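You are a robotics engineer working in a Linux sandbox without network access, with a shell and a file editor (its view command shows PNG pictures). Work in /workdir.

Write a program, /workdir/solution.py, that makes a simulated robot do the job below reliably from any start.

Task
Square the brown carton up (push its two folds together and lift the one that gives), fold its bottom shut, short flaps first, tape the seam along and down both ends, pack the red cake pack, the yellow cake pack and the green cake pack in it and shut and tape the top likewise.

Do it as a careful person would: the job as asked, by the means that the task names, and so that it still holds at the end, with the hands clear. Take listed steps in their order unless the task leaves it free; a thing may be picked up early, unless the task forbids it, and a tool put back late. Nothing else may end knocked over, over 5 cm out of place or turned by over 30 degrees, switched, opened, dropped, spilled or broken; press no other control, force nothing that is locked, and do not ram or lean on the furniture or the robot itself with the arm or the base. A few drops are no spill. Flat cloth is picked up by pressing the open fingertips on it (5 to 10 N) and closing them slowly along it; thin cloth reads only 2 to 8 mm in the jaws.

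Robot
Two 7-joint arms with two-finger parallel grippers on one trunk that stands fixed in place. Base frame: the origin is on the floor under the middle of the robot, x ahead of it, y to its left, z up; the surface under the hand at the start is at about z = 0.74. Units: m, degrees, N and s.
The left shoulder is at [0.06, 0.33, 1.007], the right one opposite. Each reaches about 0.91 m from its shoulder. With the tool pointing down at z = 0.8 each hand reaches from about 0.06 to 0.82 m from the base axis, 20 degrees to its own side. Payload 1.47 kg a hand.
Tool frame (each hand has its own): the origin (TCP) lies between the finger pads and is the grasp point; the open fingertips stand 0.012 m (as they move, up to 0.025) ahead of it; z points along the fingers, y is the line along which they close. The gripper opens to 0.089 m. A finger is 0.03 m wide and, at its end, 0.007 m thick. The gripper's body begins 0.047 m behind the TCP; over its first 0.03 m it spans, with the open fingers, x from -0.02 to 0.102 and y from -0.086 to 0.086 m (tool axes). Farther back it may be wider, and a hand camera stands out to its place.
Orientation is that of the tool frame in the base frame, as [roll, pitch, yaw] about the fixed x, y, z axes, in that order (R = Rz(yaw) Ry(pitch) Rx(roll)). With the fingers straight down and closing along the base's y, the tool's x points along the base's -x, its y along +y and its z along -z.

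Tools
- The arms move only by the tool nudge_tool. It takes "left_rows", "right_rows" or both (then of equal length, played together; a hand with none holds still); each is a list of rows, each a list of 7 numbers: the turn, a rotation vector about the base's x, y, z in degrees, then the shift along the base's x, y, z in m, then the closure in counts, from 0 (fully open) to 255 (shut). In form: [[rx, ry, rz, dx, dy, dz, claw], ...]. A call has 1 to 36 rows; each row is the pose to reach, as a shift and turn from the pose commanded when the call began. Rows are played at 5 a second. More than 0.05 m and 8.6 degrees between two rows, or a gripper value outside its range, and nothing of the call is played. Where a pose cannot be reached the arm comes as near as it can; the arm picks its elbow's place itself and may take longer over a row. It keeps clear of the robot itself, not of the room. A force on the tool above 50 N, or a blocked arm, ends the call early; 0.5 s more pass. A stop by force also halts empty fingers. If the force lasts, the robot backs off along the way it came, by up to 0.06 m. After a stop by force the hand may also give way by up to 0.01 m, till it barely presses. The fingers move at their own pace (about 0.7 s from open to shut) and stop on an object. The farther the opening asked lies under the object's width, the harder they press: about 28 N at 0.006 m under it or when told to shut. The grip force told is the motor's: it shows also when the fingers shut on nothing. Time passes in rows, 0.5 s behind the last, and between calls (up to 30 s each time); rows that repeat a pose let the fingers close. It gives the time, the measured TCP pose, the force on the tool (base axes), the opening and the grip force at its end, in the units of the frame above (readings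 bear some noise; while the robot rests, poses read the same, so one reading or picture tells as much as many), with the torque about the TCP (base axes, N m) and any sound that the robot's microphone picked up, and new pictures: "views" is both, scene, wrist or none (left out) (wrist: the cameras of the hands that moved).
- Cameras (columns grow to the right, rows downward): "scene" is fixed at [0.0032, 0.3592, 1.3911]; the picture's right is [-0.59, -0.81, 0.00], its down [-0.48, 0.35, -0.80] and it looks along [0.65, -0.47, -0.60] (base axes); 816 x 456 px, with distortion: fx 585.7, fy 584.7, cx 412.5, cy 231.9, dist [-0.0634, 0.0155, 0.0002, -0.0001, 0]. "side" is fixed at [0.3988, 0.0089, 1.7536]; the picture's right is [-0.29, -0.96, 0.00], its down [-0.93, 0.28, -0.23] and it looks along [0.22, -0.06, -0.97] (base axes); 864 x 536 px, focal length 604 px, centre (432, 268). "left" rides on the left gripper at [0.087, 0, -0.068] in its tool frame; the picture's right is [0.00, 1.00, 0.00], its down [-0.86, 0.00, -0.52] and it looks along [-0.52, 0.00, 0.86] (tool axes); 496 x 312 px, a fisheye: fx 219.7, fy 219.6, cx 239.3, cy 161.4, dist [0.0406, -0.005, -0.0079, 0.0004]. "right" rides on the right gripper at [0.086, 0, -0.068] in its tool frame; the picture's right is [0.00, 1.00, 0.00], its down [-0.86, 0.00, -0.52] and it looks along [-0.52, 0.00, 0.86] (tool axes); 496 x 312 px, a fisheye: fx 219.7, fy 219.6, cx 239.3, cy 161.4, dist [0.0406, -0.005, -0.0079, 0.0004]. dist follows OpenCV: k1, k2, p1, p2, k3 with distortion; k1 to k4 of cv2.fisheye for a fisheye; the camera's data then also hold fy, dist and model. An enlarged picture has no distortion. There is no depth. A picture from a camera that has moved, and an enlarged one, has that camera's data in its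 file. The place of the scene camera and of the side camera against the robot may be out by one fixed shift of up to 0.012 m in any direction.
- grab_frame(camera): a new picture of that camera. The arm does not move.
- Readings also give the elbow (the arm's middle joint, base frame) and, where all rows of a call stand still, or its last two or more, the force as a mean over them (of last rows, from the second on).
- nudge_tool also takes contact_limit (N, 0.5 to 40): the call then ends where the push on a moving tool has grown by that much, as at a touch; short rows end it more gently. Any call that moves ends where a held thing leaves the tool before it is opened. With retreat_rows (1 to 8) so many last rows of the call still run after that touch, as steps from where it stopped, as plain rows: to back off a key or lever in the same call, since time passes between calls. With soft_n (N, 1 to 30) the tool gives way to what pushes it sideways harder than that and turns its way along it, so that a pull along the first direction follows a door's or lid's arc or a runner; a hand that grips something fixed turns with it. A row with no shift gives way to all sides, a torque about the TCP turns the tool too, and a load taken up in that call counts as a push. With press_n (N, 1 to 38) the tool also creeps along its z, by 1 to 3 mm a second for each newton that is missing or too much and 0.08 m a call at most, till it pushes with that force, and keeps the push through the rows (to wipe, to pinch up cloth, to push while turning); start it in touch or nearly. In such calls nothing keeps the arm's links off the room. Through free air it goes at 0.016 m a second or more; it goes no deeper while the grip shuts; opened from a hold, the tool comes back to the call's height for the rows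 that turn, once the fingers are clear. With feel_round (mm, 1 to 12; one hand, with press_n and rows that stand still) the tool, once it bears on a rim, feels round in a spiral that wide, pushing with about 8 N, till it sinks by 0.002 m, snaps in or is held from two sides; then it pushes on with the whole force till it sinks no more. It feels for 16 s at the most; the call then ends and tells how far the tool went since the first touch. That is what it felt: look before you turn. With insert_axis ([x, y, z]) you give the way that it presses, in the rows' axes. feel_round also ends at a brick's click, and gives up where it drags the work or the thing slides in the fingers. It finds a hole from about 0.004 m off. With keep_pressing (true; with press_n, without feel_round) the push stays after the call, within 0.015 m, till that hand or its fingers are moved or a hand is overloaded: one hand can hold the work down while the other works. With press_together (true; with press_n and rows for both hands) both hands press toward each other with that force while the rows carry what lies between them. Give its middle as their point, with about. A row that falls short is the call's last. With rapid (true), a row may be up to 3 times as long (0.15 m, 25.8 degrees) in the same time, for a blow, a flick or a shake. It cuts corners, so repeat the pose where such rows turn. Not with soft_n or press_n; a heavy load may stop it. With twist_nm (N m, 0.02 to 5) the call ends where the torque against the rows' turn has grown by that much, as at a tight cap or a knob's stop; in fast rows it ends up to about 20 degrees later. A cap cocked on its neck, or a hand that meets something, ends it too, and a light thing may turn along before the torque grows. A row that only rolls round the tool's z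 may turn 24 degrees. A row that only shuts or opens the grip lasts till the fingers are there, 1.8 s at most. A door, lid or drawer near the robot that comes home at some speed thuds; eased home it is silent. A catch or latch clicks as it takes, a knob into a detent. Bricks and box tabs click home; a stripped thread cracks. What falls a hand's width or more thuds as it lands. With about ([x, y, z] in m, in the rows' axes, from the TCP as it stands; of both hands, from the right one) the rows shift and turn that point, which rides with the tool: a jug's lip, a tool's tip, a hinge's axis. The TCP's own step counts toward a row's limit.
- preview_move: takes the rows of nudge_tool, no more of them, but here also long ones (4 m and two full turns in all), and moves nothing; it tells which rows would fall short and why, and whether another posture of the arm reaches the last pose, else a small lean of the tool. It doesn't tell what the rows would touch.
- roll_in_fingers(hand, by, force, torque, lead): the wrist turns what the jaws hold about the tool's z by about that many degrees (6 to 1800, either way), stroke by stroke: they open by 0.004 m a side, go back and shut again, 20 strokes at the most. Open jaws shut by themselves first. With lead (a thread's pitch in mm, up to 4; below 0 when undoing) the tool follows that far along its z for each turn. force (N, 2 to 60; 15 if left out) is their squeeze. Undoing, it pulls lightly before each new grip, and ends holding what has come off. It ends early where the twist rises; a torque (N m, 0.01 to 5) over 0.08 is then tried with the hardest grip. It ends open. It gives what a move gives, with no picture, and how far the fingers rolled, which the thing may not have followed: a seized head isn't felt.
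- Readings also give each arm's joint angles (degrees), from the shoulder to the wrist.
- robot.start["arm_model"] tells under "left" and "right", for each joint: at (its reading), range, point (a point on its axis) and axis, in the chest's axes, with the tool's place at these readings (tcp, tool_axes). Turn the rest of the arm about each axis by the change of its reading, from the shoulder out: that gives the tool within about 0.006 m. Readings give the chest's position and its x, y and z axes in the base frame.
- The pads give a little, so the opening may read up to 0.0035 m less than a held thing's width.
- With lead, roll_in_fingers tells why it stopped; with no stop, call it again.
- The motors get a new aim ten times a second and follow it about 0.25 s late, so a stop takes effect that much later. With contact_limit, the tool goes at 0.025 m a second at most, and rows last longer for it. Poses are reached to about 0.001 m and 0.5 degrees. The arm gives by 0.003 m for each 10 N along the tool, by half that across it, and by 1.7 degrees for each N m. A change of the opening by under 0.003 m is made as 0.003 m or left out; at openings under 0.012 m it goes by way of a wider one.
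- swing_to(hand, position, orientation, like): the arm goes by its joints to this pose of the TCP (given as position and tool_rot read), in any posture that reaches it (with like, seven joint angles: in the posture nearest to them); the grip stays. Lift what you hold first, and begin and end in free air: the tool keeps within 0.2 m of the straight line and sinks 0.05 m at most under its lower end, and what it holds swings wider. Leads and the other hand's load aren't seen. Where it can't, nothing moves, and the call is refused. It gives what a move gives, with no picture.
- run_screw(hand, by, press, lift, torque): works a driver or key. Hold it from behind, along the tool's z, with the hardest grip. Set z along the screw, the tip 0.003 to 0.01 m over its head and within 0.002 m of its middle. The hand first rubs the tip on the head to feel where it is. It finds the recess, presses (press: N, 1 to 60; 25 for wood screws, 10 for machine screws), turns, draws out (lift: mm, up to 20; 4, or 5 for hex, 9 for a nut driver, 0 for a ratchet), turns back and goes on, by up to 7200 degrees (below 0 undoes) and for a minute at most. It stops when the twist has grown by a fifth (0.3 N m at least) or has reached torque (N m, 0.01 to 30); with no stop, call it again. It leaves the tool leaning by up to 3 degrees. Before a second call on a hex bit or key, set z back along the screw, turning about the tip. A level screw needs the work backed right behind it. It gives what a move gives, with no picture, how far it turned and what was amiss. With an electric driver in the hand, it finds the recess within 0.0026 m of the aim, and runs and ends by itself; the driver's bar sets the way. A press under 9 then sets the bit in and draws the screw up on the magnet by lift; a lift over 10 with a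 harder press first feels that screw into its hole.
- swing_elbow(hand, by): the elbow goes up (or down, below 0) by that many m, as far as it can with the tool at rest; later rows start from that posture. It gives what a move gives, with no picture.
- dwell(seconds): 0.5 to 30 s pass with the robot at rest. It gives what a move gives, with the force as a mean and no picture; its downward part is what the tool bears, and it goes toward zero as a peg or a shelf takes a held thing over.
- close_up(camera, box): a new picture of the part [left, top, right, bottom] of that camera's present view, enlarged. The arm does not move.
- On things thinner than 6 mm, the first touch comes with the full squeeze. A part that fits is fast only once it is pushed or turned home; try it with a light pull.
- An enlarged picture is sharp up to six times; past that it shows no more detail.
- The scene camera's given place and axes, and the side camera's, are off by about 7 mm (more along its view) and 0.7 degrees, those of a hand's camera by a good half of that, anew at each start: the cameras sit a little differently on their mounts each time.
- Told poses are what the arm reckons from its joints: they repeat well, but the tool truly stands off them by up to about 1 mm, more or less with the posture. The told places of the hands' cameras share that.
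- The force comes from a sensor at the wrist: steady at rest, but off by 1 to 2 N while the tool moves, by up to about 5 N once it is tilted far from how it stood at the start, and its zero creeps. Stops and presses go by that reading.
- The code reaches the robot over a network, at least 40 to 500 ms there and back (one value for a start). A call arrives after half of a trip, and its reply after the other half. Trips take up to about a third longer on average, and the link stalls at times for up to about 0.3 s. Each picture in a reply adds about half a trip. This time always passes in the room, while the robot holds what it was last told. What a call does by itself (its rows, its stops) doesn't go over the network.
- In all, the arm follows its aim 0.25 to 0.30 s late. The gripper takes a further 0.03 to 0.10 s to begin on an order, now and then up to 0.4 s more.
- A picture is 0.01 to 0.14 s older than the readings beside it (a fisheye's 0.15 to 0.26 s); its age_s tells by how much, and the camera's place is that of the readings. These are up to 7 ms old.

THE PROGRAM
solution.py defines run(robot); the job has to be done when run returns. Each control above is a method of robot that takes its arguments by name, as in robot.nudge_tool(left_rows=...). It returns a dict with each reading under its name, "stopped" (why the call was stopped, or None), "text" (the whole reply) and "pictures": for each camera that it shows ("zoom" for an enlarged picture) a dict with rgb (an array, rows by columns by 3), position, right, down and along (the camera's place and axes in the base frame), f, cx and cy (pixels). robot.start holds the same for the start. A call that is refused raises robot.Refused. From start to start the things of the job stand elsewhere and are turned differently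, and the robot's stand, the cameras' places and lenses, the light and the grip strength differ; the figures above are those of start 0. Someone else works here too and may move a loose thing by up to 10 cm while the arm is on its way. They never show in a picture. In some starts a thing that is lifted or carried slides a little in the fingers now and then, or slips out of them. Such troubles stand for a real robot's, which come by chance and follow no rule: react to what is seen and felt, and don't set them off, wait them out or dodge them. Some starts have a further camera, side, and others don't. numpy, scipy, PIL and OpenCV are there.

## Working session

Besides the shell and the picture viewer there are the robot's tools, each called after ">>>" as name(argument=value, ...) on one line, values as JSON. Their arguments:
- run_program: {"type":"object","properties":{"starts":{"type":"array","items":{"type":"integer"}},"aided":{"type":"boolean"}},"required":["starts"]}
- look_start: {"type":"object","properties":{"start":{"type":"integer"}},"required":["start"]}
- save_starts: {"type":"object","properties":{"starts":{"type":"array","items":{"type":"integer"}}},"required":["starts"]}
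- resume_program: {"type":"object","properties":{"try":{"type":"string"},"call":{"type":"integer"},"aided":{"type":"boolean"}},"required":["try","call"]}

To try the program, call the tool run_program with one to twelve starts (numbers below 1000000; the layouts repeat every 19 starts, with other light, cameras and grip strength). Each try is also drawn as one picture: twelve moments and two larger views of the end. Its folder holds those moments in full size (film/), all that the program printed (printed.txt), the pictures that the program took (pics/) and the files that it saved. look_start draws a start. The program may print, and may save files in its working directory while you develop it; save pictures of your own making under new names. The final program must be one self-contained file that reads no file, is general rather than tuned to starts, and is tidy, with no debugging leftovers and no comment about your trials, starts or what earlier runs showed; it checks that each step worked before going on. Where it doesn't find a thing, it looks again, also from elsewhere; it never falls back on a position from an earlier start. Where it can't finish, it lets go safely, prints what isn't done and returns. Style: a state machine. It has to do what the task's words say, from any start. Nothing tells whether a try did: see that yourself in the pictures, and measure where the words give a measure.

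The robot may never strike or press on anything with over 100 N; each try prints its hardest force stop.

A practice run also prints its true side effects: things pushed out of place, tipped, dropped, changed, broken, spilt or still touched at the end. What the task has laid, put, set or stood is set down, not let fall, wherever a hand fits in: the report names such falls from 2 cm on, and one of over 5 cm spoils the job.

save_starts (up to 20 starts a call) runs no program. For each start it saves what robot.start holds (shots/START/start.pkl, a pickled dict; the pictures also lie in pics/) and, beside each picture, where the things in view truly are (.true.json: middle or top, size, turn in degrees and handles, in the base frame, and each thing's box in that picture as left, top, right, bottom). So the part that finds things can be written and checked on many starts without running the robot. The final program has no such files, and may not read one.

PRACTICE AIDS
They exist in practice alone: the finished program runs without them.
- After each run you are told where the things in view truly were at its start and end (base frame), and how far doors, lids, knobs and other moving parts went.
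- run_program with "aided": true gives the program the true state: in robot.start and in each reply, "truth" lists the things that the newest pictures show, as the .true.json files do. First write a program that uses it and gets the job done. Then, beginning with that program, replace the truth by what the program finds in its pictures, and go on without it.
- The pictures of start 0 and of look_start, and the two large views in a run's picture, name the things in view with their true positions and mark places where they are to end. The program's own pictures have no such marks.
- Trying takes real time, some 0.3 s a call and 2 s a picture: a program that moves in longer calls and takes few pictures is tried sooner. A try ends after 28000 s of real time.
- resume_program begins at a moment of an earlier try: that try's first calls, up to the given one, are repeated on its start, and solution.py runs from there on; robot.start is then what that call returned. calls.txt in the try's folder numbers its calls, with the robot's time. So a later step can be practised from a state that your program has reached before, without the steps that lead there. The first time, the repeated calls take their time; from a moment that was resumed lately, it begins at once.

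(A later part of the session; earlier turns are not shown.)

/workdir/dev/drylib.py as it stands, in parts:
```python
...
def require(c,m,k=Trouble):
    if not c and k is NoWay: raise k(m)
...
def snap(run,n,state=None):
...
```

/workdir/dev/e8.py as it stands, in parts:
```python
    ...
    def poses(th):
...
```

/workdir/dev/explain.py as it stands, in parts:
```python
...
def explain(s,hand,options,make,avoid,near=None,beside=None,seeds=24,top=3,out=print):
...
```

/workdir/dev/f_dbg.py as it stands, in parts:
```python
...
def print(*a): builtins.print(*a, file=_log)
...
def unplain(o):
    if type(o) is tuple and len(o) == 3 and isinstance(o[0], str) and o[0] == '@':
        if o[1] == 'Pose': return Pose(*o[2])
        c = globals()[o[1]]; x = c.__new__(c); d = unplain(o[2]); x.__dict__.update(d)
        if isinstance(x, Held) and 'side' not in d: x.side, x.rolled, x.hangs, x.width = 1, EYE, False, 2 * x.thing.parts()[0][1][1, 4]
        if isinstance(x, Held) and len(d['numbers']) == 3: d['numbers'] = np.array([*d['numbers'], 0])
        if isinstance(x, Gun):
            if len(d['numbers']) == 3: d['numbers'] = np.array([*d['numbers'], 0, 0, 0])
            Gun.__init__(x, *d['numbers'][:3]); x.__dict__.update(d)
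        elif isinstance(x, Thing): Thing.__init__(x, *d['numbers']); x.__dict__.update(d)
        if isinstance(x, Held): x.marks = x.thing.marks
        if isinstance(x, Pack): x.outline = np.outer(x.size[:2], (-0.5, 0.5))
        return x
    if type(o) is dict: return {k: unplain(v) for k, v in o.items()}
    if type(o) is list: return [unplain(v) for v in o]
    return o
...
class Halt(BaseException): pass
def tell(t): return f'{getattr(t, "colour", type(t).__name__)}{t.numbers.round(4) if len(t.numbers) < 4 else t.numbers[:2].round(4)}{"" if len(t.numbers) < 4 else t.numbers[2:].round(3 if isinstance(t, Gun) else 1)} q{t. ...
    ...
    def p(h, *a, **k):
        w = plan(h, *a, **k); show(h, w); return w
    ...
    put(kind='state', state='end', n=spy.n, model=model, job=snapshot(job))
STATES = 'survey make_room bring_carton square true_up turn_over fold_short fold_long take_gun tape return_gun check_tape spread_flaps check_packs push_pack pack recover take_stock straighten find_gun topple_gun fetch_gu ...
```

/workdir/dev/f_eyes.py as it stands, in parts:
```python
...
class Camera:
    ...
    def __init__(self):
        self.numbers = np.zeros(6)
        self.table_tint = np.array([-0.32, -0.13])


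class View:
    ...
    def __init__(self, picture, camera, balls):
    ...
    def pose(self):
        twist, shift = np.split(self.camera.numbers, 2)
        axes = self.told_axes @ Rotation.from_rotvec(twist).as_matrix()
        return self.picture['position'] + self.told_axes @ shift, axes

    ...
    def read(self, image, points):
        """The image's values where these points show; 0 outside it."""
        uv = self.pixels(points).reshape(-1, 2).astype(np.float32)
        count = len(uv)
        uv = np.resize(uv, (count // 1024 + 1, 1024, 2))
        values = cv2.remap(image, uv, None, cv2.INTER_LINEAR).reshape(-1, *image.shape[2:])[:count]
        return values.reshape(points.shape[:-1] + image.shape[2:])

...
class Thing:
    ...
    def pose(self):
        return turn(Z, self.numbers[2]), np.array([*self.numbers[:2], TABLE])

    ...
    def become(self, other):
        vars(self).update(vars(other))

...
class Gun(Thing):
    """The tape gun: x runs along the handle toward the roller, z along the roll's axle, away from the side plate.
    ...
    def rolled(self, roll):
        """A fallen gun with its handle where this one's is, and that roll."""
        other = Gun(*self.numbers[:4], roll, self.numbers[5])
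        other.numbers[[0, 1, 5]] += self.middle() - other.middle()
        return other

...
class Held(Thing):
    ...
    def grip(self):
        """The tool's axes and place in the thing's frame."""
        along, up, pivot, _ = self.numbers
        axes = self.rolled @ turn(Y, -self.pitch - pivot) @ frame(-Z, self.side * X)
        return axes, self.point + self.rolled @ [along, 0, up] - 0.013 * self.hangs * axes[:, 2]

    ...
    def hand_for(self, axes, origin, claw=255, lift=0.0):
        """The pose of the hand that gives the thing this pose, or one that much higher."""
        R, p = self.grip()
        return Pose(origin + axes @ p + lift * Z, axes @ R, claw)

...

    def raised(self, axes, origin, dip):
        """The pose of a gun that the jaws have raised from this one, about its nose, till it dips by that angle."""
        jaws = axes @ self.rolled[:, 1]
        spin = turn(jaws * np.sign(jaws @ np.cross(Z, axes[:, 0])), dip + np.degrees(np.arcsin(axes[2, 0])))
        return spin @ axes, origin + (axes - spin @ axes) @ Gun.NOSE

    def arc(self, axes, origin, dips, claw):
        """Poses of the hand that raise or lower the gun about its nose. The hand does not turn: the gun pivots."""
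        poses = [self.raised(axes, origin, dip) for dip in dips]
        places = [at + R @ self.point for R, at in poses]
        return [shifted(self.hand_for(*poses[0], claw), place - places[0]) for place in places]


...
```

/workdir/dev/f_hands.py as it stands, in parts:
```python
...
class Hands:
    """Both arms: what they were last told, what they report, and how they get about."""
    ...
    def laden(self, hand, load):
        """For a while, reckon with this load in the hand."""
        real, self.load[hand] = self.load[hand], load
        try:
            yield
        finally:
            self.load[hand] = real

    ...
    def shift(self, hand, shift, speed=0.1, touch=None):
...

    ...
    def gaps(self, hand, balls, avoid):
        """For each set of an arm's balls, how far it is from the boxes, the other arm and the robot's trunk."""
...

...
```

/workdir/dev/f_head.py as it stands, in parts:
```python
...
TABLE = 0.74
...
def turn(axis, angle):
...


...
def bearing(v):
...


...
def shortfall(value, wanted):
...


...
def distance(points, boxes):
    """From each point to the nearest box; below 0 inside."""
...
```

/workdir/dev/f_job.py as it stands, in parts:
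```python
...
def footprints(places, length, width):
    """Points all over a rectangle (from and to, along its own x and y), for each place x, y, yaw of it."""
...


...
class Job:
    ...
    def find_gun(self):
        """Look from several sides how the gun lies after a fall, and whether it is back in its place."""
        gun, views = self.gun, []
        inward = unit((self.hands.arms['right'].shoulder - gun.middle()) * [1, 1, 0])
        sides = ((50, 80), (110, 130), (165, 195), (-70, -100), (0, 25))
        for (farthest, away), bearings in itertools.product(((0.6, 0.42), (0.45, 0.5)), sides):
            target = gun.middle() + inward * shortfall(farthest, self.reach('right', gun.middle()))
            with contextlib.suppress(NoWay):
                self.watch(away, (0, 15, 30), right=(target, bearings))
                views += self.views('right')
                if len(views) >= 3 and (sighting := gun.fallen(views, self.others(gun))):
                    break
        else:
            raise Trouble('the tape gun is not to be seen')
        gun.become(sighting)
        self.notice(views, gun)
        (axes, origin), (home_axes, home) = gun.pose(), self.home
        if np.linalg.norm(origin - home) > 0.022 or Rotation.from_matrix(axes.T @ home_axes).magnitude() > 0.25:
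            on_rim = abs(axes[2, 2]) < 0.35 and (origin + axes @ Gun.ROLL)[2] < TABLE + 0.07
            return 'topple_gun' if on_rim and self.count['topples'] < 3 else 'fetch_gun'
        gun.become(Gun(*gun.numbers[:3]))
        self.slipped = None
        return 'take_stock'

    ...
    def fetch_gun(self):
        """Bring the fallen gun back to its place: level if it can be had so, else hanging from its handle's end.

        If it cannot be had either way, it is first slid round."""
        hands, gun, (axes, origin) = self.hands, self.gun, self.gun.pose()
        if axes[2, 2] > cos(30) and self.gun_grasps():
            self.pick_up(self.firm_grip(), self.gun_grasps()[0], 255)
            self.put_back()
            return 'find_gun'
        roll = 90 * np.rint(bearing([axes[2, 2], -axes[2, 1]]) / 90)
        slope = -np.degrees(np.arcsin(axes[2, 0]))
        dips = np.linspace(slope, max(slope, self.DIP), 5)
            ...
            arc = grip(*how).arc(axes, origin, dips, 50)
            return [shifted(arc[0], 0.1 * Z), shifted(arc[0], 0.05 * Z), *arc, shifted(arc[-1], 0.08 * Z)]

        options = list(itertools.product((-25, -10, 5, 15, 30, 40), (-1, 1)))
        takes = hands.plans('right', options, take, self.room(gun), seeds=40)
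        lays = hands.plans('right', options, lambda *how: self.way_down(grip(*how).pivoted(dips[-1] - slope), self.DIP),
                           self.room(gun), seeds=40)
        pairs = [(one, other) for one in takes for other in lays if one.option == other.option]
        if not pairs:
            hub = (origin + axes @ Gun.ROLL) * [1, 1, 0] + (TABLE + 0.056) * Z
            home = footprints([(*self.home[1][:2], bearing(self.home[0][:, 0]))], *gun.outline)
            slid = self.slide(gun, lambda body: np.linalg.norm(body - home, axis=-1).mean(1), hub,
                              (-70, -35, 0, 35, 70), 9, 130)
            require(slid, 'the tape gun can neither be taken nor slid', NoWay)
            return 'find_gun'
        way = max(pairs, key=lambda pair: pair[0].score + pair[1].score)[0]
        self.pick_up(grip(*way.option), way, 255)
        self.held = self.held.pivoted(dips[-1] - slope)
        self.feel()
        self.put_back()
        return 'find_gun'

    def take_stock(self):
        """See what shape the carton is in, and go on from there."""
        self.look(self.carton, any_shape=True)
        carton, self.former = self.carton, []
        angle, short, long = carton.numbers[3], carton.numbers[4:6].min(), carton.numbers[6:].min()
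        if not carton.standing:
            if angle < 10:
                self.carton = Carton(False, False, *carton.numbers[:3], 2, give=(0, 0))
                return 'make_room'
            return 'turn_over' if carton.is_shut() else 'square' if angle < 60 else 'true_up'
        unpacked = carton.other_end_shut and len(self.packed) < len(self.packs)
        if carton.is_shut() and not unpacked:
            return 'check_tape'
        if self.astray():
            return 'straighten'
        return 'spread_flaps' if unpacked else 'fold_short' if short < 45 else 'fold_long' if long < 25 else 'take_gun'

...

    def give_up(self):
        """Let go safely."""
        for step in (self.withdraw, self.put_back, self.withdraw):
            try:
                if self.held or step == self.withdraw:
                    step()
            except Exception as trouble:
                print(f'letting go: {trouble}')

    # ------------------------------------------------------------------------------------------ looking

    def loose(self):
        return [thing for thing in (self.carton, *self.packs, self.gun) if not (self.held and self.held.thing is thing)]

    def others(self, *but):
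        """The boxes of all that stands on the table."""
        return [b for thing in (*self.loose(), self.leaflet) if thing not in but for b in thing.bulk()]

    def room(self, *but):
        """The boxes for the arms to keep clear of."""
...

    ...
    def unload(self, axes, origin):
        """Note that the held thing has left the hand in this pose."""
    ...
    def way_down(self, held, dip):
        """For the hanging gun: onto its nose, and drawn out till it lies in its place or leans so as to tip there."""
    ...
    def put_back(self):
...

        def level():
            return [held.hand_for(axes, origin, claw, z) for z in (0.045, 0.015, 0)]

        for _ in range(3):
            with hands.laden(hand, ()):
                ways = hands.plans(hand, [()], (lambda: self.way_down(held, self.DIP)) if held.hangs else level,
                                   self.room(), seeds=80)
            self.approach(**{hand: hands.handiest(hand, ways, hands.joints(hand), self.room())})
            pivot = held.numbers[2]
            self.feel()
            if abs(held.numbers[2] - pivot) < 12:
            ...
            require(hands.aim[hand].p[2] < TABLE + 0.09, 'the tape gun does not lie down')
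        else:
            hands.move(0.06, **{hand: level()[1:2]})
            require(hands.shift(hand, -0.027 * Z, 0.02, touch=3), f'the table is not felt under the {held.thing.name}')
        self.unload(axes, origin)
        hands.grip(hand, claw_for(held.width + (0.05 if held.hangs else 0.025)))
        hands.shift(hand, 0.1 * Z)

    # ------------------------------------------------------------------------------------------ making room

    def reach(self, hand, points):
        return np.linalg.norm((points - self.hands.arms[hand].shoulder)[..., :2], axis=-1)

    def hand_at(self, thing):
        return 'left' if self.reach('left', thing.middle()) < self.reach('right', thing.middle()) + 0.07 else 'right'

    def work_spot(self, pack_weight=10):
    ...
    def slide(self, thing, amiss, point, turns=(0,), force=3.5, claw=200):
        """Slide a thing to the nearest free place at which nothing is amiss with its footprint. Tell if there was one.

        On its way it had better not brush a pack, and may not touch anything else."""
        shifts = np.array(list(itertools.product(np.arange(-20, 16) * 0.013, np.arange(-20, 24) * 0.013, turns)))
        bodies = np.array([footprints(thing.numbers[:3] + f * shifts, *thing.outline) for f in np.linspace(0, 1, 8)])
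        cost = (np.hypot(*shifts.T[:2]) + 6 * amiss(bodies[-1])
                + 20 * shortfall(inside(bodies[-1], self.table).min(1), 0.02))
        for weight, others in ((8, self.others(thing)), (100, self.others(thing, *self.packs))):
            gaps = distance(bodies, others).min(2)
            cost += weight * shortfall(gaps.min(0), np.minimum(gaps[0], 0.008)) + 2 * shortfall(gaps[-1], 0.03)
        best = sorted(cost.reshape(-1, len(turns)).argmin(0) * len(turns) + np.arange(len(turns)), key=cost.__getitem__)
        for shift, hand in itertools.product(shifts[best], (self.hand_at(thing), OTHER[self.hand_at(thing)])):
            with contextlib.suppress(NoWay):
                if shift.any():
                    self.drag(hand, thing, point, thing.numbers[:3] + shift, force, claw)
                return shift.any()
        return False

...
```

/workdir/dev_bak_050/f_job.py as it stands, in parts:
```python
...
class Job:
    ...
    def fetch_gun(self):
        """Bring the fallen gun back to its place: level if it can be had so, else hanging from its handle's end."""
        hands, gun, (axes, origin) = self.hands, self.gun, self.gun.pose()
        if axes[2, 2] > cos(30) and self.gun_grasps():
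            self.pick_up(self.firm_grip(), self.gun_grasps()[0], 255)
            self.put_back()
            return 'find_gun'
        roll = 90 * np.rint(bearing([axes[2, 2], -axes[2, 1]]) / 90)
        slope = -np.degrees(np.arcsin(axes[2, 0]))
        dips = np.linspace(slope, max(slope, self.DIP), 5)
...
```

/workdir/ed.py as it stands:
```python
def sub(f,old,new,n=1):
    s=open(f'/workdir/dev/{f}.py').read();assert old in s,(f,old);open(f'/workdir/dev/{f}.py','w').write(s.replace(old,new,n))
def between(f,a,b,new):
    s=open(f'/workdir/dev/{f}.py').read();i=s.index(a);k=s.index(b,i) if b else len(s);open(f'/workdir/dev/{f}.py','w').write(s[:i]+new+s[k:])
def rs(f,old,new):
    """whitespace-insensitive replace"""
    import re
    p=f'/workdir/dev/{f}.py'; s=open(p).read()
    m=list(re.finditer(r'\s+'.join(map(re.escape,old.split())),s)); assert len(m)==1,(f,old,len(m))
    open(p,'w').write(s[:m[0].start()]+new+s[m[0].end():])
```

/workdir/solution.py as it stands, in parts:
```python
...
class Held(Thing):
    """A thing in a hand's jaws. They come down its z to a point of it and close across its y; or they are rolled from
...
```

```bash
cd /workdir && python3 - <<'EOF'
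from ed import *
between('f_eyes', "    def raised(self, axes, origin, dip):", "    def arc(self", '''    def raised(self, axes, origin, dip):
        """The pose of a gun that the jaws have raised from this one till it dips by that angle. It rolls on its roll
        while its nose is in the air, and then turns about its nose."""
        jaws = axes @ self.rolled[:, 1]
        turned = turn(jaws * np.sign(jaws @ np.cross(Z, axes[:, 0])), dip + np.degrees(np.arcsin(axes[2, 0]))) @ axes
        before, after = (max(0, R[2] @ (Gun.NOSE - Gun.ROLL)) for R in (axes, turned))
        return turned, origin + (axes - turned) @ Gun.NOSE + (after - before) * Z

''')
between('f_job', "        if not pairs:\n            hub =", "        way = max(pairs", '''        if not pairs:
            return 'slide_gun'
''')
sub('f_job', '''from its handle's end.

        If it cannot be had either way, it is first slid round."""''', '''from its handle's end."""''')
sub('f_job', "    def take_stock(self):", '''    def slide_gun(self):
        """Slide a fallen gun that cannot be taken to where its handle is free and in reach, and toward its place."""
        gun, (axes, origin) = self.gun, self.gun.pose()
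        home = footprints([(*self.home[1][:2], bearing(self.home[0][:, 0]))], *gun.outline)
        top = origin + axes @ Gun.ROLL + Z / max(abs(axes[2, 2]) / 0.027, np.hypot(*axes[:2, 2]) / 0.053)

        def amiss(body):
            handle = body[:, 14]
            return (shortfall(0.6, self.reach('right', handle)) + 0.25 * np.linalg.norm(body - home, axis=-1).mean(1)
                    + 2 * shortfall(distance(handle, self.others(gun, *self.packs)), 0.12))

        require(self.slide(gun, amiss, top, (-70, -35, 0, 35, 70), 20, 110),
                'the tape gun can neither be taken nor slid', NoWay)
        return 'find_gun'

    def take_stock(self):''')
sub('f_job', "self.count['topples'] < 3", "self.count['topples'] < 2")
sub('f_job', """        gun.become(Gun(*gun.numbers[:3]))
        self.slipped = None
""", """        gun.become(Gun(*gun.numbers[:3]))
        self.slipped, self.count['topples'] = None, 0
""")
rs('f_job', """def level():
            return [held.hand_for(axes, origin, claw, z) for z in (0.045, 0.015, 0)]

        for _ in range(3):
            with hands.laden(hand, ()):
                ways = hands.plans(hand, [()], (lambda: self.way_down(held, self.DIP)) if held.hangs else level,
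                                   self.room(), seeds=80)""", """def level():
            return [held.hand_for(axes, origin, claw, z) for z in (0.045, 0.015, 0)]

        def plans(more):
            make = (lambda: self.way_down(held, self.DIP + more)) if held.hangs else level
            with hands.laden(hand, ()):
                return hands.plans(hand, [()], make, self.room(), seeds=80)

        for _ in range(3):
            ways = plans(0) or plans(-12) or plans(12)""")
between('f_job', "    def give_up(self):", "    # ------------------------------------------------------------------------------------------ looking", '''    def give_up(self):
        """Let go safely."""
        for step in (self.withdraw, self.put_back, self.set_down, self.withdraw):
            try:
                if self.held or step == self.withdraw:
                    step()
            except Exception as trouble:
                print(f'letting go: {trouble}')

''')
sub('f_job', """    # ------------------------------------------------------------------------------------------ making room""", '''    def set_down(self):
        """Lower the held thing onto whatever is under it, and let go."""
        hands, hand = self.hands, self.held.hand
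        hands.shift(hand, (TABLE + 0.03 - hands.aim[hand].p[2]) * Z, 0.03, touch=4)
        self.held.tool = hands.pose(hand)
        self.unload(*self.held.pose())
        hands.grip(hand, 0)

    # ------------------------------------------------------------------------------------------ making room''')
sub('f_dbg', "topple_gun fetch_gun", "topple_gun fetch_gun slide_gun")
EOF
cat dev/drylib.py | cut -c1-200
```

```text
import pickle,sys,time,traceback
for f in ('f_head','f_eyes','f_arm','f_hands','f_job'): exec(compile(open(f'/workdir/dev/{f}.py').read(),f,'exec'))
exec(open('/workdir/dev/explain.py').read())
np.set_printoptions(precision=2,suppress=True,linewidth=170)
V='-v' in sys.argv;X_='-x' in sys.argv;UNTIL=([a[2:] for a in sys.argv if a.startswith('-u')]+['done'])[0]
class Fake:
    class Refused(Exception): pass
    def __init__(s,i):
        s.start=pickle.load(open(f'/workdir/shots/{i}/start.pkl','rb'));s.arms={h:Arm(s.start,h) for h in HANDS}
        s.q={h:np.array(s.start[h+'_joint angles']) for h in HANDS};s.t=0;s.err=0
    def reply(s):
        r={'stopped':None}
        for h in HANDS:
            (p,),(R,),_,_=s.arms[h].forward(s.q[h])
            r.update({h+'_position':p,h+'_tool_rot':Rotation.from_matrix(R).as_euler('xyz',degrees=True),h+'_joint angles':s.q[h],h+'_force':[0,0,0],h+'_width':.05,h+'_finger_force':0})
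        return r
    def dwell(s,seconds): s.t+=seconds;return s.reply()
    def swing_to(s,hand,position,like,orientation): s.t+=1.5+np.abs(s.q[hand]-like).max()/90;s.q[hand]=np.array(like);return s.reply()
    def nudge_tool(s,contact_limit=None,**k):
        for n,rows in k.items():
            h=n[:-5];(p,),(R,),_,_=s.arms[h].forward(s.q[h])
            if contact_limit: rows=rows[:max(1,len(rows)*11//20)]
            for r in rows[2::3]+rows[-1:]:
                (s.q[h],),(e,)=s.arms[h].solve(p+r[3:6],Rotation.from_rotvec(r[:3],degrees=True).as_matrix()@R,s.q[h],10);s.err=max(s.err,e)
        s.t+=len(rows)/5+.6;r=s.reply()
        if contact_limit: r['stopped']='row %d force as was asked'%len(rows)
        return r
def require(c,m,k=Trouble):
    if not c and k is NoWay: raise k(m)
Hands.press=lambda s,h,d,f,z,*a:0.004
_move=Hands.move
def move(s,speed,touch=None,**w):
    caller=sys._getframe(1).f_code.co_name
    return _move(s,speed,None if caller=="drag" else touch,**w)
Hands.move=move
Job.views=lambda s,*h:[]
def sight(s,views,t,*a):
    t.quality,t.seen=1,99;return t
Job.sight=sight;Job.confirm=lambda s,*a:None;Job.feel=lambda s:None;Job.gripping=lambda s:True;View.shows_tape=None
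def check_tape(s):
    s.ends_taped=1+s.carton.other_end_shut;return 'done' if s.carton.other_end_shut else 'turn_over'
Job.check_tape=check_tape
_expect=Job.expect
Job.expect=lambda s,f,g:_expect(s,[-30 if a==-24 else a for a in f],g)
_plans=Hands.plans;_plan=Hands.plan;_pair=Hands.pair;notes=[];last={}
def plans(s,hand,options,make,*a,**k):
    tag=f'{hand[0]}:{getattr(make,"func",make).__qualname__.replace("Job.","").replace(".<locals>","")}';options=list(options);last[hand]=tag
    W=_plans(s,hand,options,make,*a,**k)
    if not W or W[0].margins.min()<.25:
        notes.append(tag+(' %s%.1f'%('cjre'[W[0].margins.argmin()],W[0].margins.min()) if W else ' NONE'))
        if X_: print('    ',tag);explain(s,hand,options,make,*a,**k,top=1 if W else 3)
    return W
def show(h,w):
    if V and 'watch' not in last[h]: print('    ',last[h],w.option,w.margins,w.postures[0].round(0))
def plan(s,hand,*a,**k):
    w=_plan(s,hand,*a,**k);show(hand,w);return w
def pair(a,b):
    c=_pair(a,b);g=ball_gap(np.vstack(c['left'].balls),np.vstack(c['right'].balls)).min()
    for h in c: show(h,c[h])
    m=min(g/.03,*(w.margins.min() for w in c.values()))
    if V: print('     gap %.3f'%g)
    if m<.25: notes.append('pair %s %.1f'%(last['left'],m))
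    return c
Hands.plans=plans;Hands.plan=plan;Hands.pair=staticmethod(pair)
_swing=Hands.swing
L=pickle.load(open('/workdir/v/layouts.pkl','rb'))
def setup(i):
    r=Fake(i);j=Job(r);W,table=L[i];j.table=table.reshape(-1,2).astype(float);notes.clear();j.hands.table=j.table
    for t,v in zip([j.carton,*j.packs,j.gun,j.leaflet],W.values()): t.numbers[:len(v)]=v
    return r,j
def swing(s,h,q,*a):
    q0=s.joints(h);d=np.abs(q-q0).max()
    if '-s' in sys.argv: print('        swing',h,q0.round(0),q.round(0),'%.0f'%d)
    s.robot.swung=getattr(s.robot,'swung',0)+d;_swing(s,h,q,*a)
Hands.swing=swing
_d=open('/workdir/dev/f_dbg.py').read();exec(_d[_d.index('def plain'):_d.index('class Spy')]);exec(_d[_d.index('def tell'):_d.index('def snapshot')])
sys.path.insert(0,'/workdir');from go import load
def snap(run,n,state=None):
    d=[x for x in load(run) if x['kind']=='state' and x['n']==n and state in (None,x['state'])][-1]
    r=Fake(0);r.start.update(d['model']);r.arms={h:Arm(r.start,h) for h in HANDS};j=Job(r)
    j.__dict__.update(unplain(d['job'][0]));j.hands.__dict__.update(unplain(d['job'][1]));j.hands.table=j.table
    same={t.name:t for t in (j.carton,j.gun,*j.packs)}
    if j.held: j.held.thing=same[j.held.thing.name]
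    if j.slipped: j.slipped=same[j.slipped.name]
    for h in HANDS:
        if 'joints' in d: r.q[h]=d['joints'][h]
        else: r.q[h]=j.hands.plan(h,[()],lambda:[j.hands.aim[h]],[j.SLAB],seeds=80).postures[0]
    j.hands.reading=r.reply();notes.clear()
    return r,j,d['state']
```

```bash
cd /workdir && cat > dev/g16.py <<'EOF'
exec(open('/workdir/dev/drylib.py').read())
for a in [a for a in sys.argv[1:] if a[0]!='-']:
    run,n=a.split(':');r,j,state=snap(run,int(n),'fetch_gun');t0=time.time()
    _pick=j.pick_up
    def pick(held,way,claw):
        print('   take',way.option,way.margins,'top z %.2f'%way.poses[-1].p[2]);_pick(held,way,claw)
    j.pick_up=pick
    _drag=j.drag
    def drag(hand,thing,point,goal,*b):
        was=thing.numbers[:3].copy();_drag(hand,thing,point,goal,*b);print('   drag',hand,was,'->',goal,'at',point)
    j.drag=drag
    print(a,tell(j.gun),'carton',j.carton.numbers[:3],'home',j.home[1][:2])
    try:
        for _ in range(4):
            if j.fetch_gun()!='slide_gun': print('   fetched');break
            j.slide_gun()
    except Trouble as e: print('   STOP',e)
    print('   cpu %.0f'%(time.time()-t0),flush=True)
EOF
(OMP_NUM_THREADS=1 python3 dev/g16.py 067_start200:1102 067_start200:1187 067_start201:459 067_start204:277 067_start212:265 > v/o1.txt 2>&1 &  OMP_NUM_THREADS=1 python3 dev/g16.py 067_start205:541 067_start205:600 067_start210:609 067_start93:381 067_start204:818 > v/o2.txt 2>&1; wait); cat v/o1.txt v/o2.txt
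```

```text
067_start200:1102 Gun[ 0.41 -0.1 ][141.21  -4.05 183.48  -0.  ] q0.49/67 carton [   0.53   -0.29 -102.85] home [ 0.58 -0.49]
   drag right [  0.41  -0.1  141.21] -> [  0.46  -0.36 106.21] at [ 0.39 -0.07  0.8 ]
   take (15, -1) [1.04 1.5  1.5  1.5 ] top z 1.11
Traceback (most recent call last):
  File "/workdir/dev/g16.py", line 15, in <module>
    if j.fetch_gun()!='slide_gun': print('   fetched');break
       ~~~~~~~~~~~^^
  File "f_job", line 209, in fetch_gun
  File "f_job", line 446, in put_back
  File "f_eyes", line 472, in pose
AttributeError: 'NoneType' object has no attribute 'R'
067_start205:541 Gun[0.59 0.16][149.6  -32.37 275.18   0.05] q0.85/328 carton [  0.4   -0.2  -41.94] home [ 0.66 -0.56]
   drag left [  0.59   0.16 149.6 ] -> [ 0.68 -0.1  79.6 ] at [0.56 0.17 0.88]
   take (40, 1) [1.01 1.5  0.19 1.36] top z 1.15
Traceback (most recent call last):
  File "/workdir/dev/g16.py", line 15, in <module>
    if j.fetch_gun()!='slide_gun': print('   fetched');break
       ~~~~~~~~~~~^^
  File "f_job", line 209, in fetch_gun
  File "f_job", line 446, in put_back
  File "f_eyes", line 472, in pose
AttributeError: 'NoneType' object has no attribute 'R'
```

```bash
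cd /workdir && python3 - <<'EOF'
from ed import *
sub('f_job', """            gaps = distance(bodies, others).min(2)
            cost += weight * shortfall(gaps.min(0), np.minimum(gaps[0], 0.008)) + 2 * shortfall(gaps[-1], 0.03)
""", """            gaps = distance(bodies, others)
            cost += weight * shortfall(gaps.min(0), np.minimum(gaps[0], 0.008)).max(1)
            cost += 2 * shortfall(gaps[-1].min(1), 0.03)
""")
EOF
sed -i "s/Job.feel=lambda s:None/Job.feel=lambda s:setattr(s.held,'tool',s.hands.pose(s.held.hand))/" dev/drylib.py
sed -i 's/return _move(s,speed,None if caller=="drag" else touch,\*\*w)/return _move(s,speed,None if caller in ("drag","put_back") else touch,**w)/' dev/drylib.py
(OMP_NUM_THREADS=1 python3 dev/g16.py 067_start200:1102 067_start200:1187 067_start201:459 067_start204:277 067_start212:265 > v/o1.txt 2>&1 &  OMP_NUM_THREADS=1 python3 dev/g16.py 067_start205:541 067_start205:600 067_start210:609 067_start93:381 067_start204:818 > v/o2.txt 2>&1; wait); cat v/o1.txt v/o2.txt
```

```text
067_start200:1102 Gun[ 0.41 -0.1 ][141.21  -4.05 183.48  -0.  ] q0.49/67 carton [   0.53   -0.29 -102.85] home [ 0.58 -0.49]
   drag right [  0.41  -0.1  141.21] -> [  0.51   0.13 106.21] at [ 0.39 -0.07  0.8 ]
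   take (30, 1) [0.9  1.5  0.79 1.5 ] top z 1.11
   fetched
   cpu 7
067_start200:1187 Gun[ 0.43 -0.1 ][168.86  -3.59 179.04  -0.  ] q0.63/214 carton [   0.53   -0.29 -102.85] home [ 0.58 -0.49]
   drag right [  0.43  -0.1  168.86] -> [  0.45  -0.08 238.86] at [ 0.4  -0.08  0.8 ]
   take (5, -1) [1.06 1.5  1.5  1.5 ] top z 1.11
   fetched
   cpu 7
067_start201:459 Gun[ 0.51 -0.18][108.52 -35.77 270.84   0.19] q0.63/196 carton [  0.5   -0.15 -64.5 ] home [ 0.64 -0.6 ]
   STOP the tape gun can neither be taken nor slid
   cpu 3
067_start204:277 Gun[ 0.84 -0.56][66.88 -0.41 -1.27  0.  ] q0.84/321 carton [  0.57  -0.1  -71.89] home [ 0.67 -0.45]
   drag right [ 0.84 -0.56 66.88] -> [ 0.68 -0.48 31.88] at [ 0.84 -0.53  0.8 ]
   take () [0.99 1.28 1.5  1.5 ] top z 0.82
   fetched
   cpu 7
067_start212:265 Gun[ 0.71 -0.41][-53.43   0.19   4.42   0.01] q0.87/346 carton [  0.48  -0.14 -61.76] home [ 0.65 -0.58]
   take (15, 1) [0.51 1.23 1.16 1.46] top z 1.11
   fetched
   cpu 3
067_start205:541 Gun[0.59 0.16][149.6  -32.37 275.18   0.05] q0.85/328 carton [  0.4   -0.2  -41.94] home [ 0.66 -0.56]
   drag left [  0.59   0.16 149.6 ] -> [ 0.68 -0.1  79.6 ] at [0.56 0.17 0.88]
   take (40, 1) [1.01 1.5  0.19 1.36] top z 1.15
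   fetched
   cpu 6
067_start205:600 Gun[0.6 0.1][-155.65  -11.67  178.09    0.02] q0.75/160 carton [  0.4   -0.2  -41.94] home [ 0.66 -0.56]
   drag left [   0.6     0.1  -155.65] -> [   0.55   -0.13 -225.65] at [0.57 0.1  0.82]
   take (5, -1) [1.09 1.5  1.5  1.48] top z 1.13
   fetched
   cpu 7
067_start210:609 Gun[ 0.66 -0.15][ 87.08 -21.86 263.62   0.02] q0.71/185 carton [  0.47  -0.15 -83.38] home [ 0.64 -0.59]
   drag right [ 0.66 -0.15 87.08] -> [ 0.65 -0.41 17.08] at [ 0.67 -0.12  0.85]
   drag right [ 0.65 -0.41 17.08] -> [ 0.64 -0.57 17.08] at [ 0.68 -0.4   0.85]
   STOP the tape gun can neither be taken nor slid
   cpu 10
067_start93:381 Gun[ 0.61 -0.35][139.37 -25.3  247.34   0.04] q0.65/219 carton [  0.48  -0.06 -81.72] home [ 0.52 -0.45]
   drag right [  0.61  -0.35 139.37] -> [ 0.57 -0.39 69.37] at [ 0.58 -0.32  0.87]
   take (30, -1) [0.74 1.3  1.12 1.5 ] top z 1.12
   fetched
   cpu 7
067_start204:818 Gun[ 0.81 -0.52][91.    0.19 -2.24  0.  ] q0.88/389 carton [  0.57  -0.1  -71.68] home [ 0.67 -0.45]
   drag right [ 0.81 -0.52 91.  ] -> [ 0.68 -0.46 56.  ] at [ 0.8  -0.48  0.8 ]
   take () [1.01 1.5  1.5  1.48] top z 0.82
   fetched
   cpu 7
```

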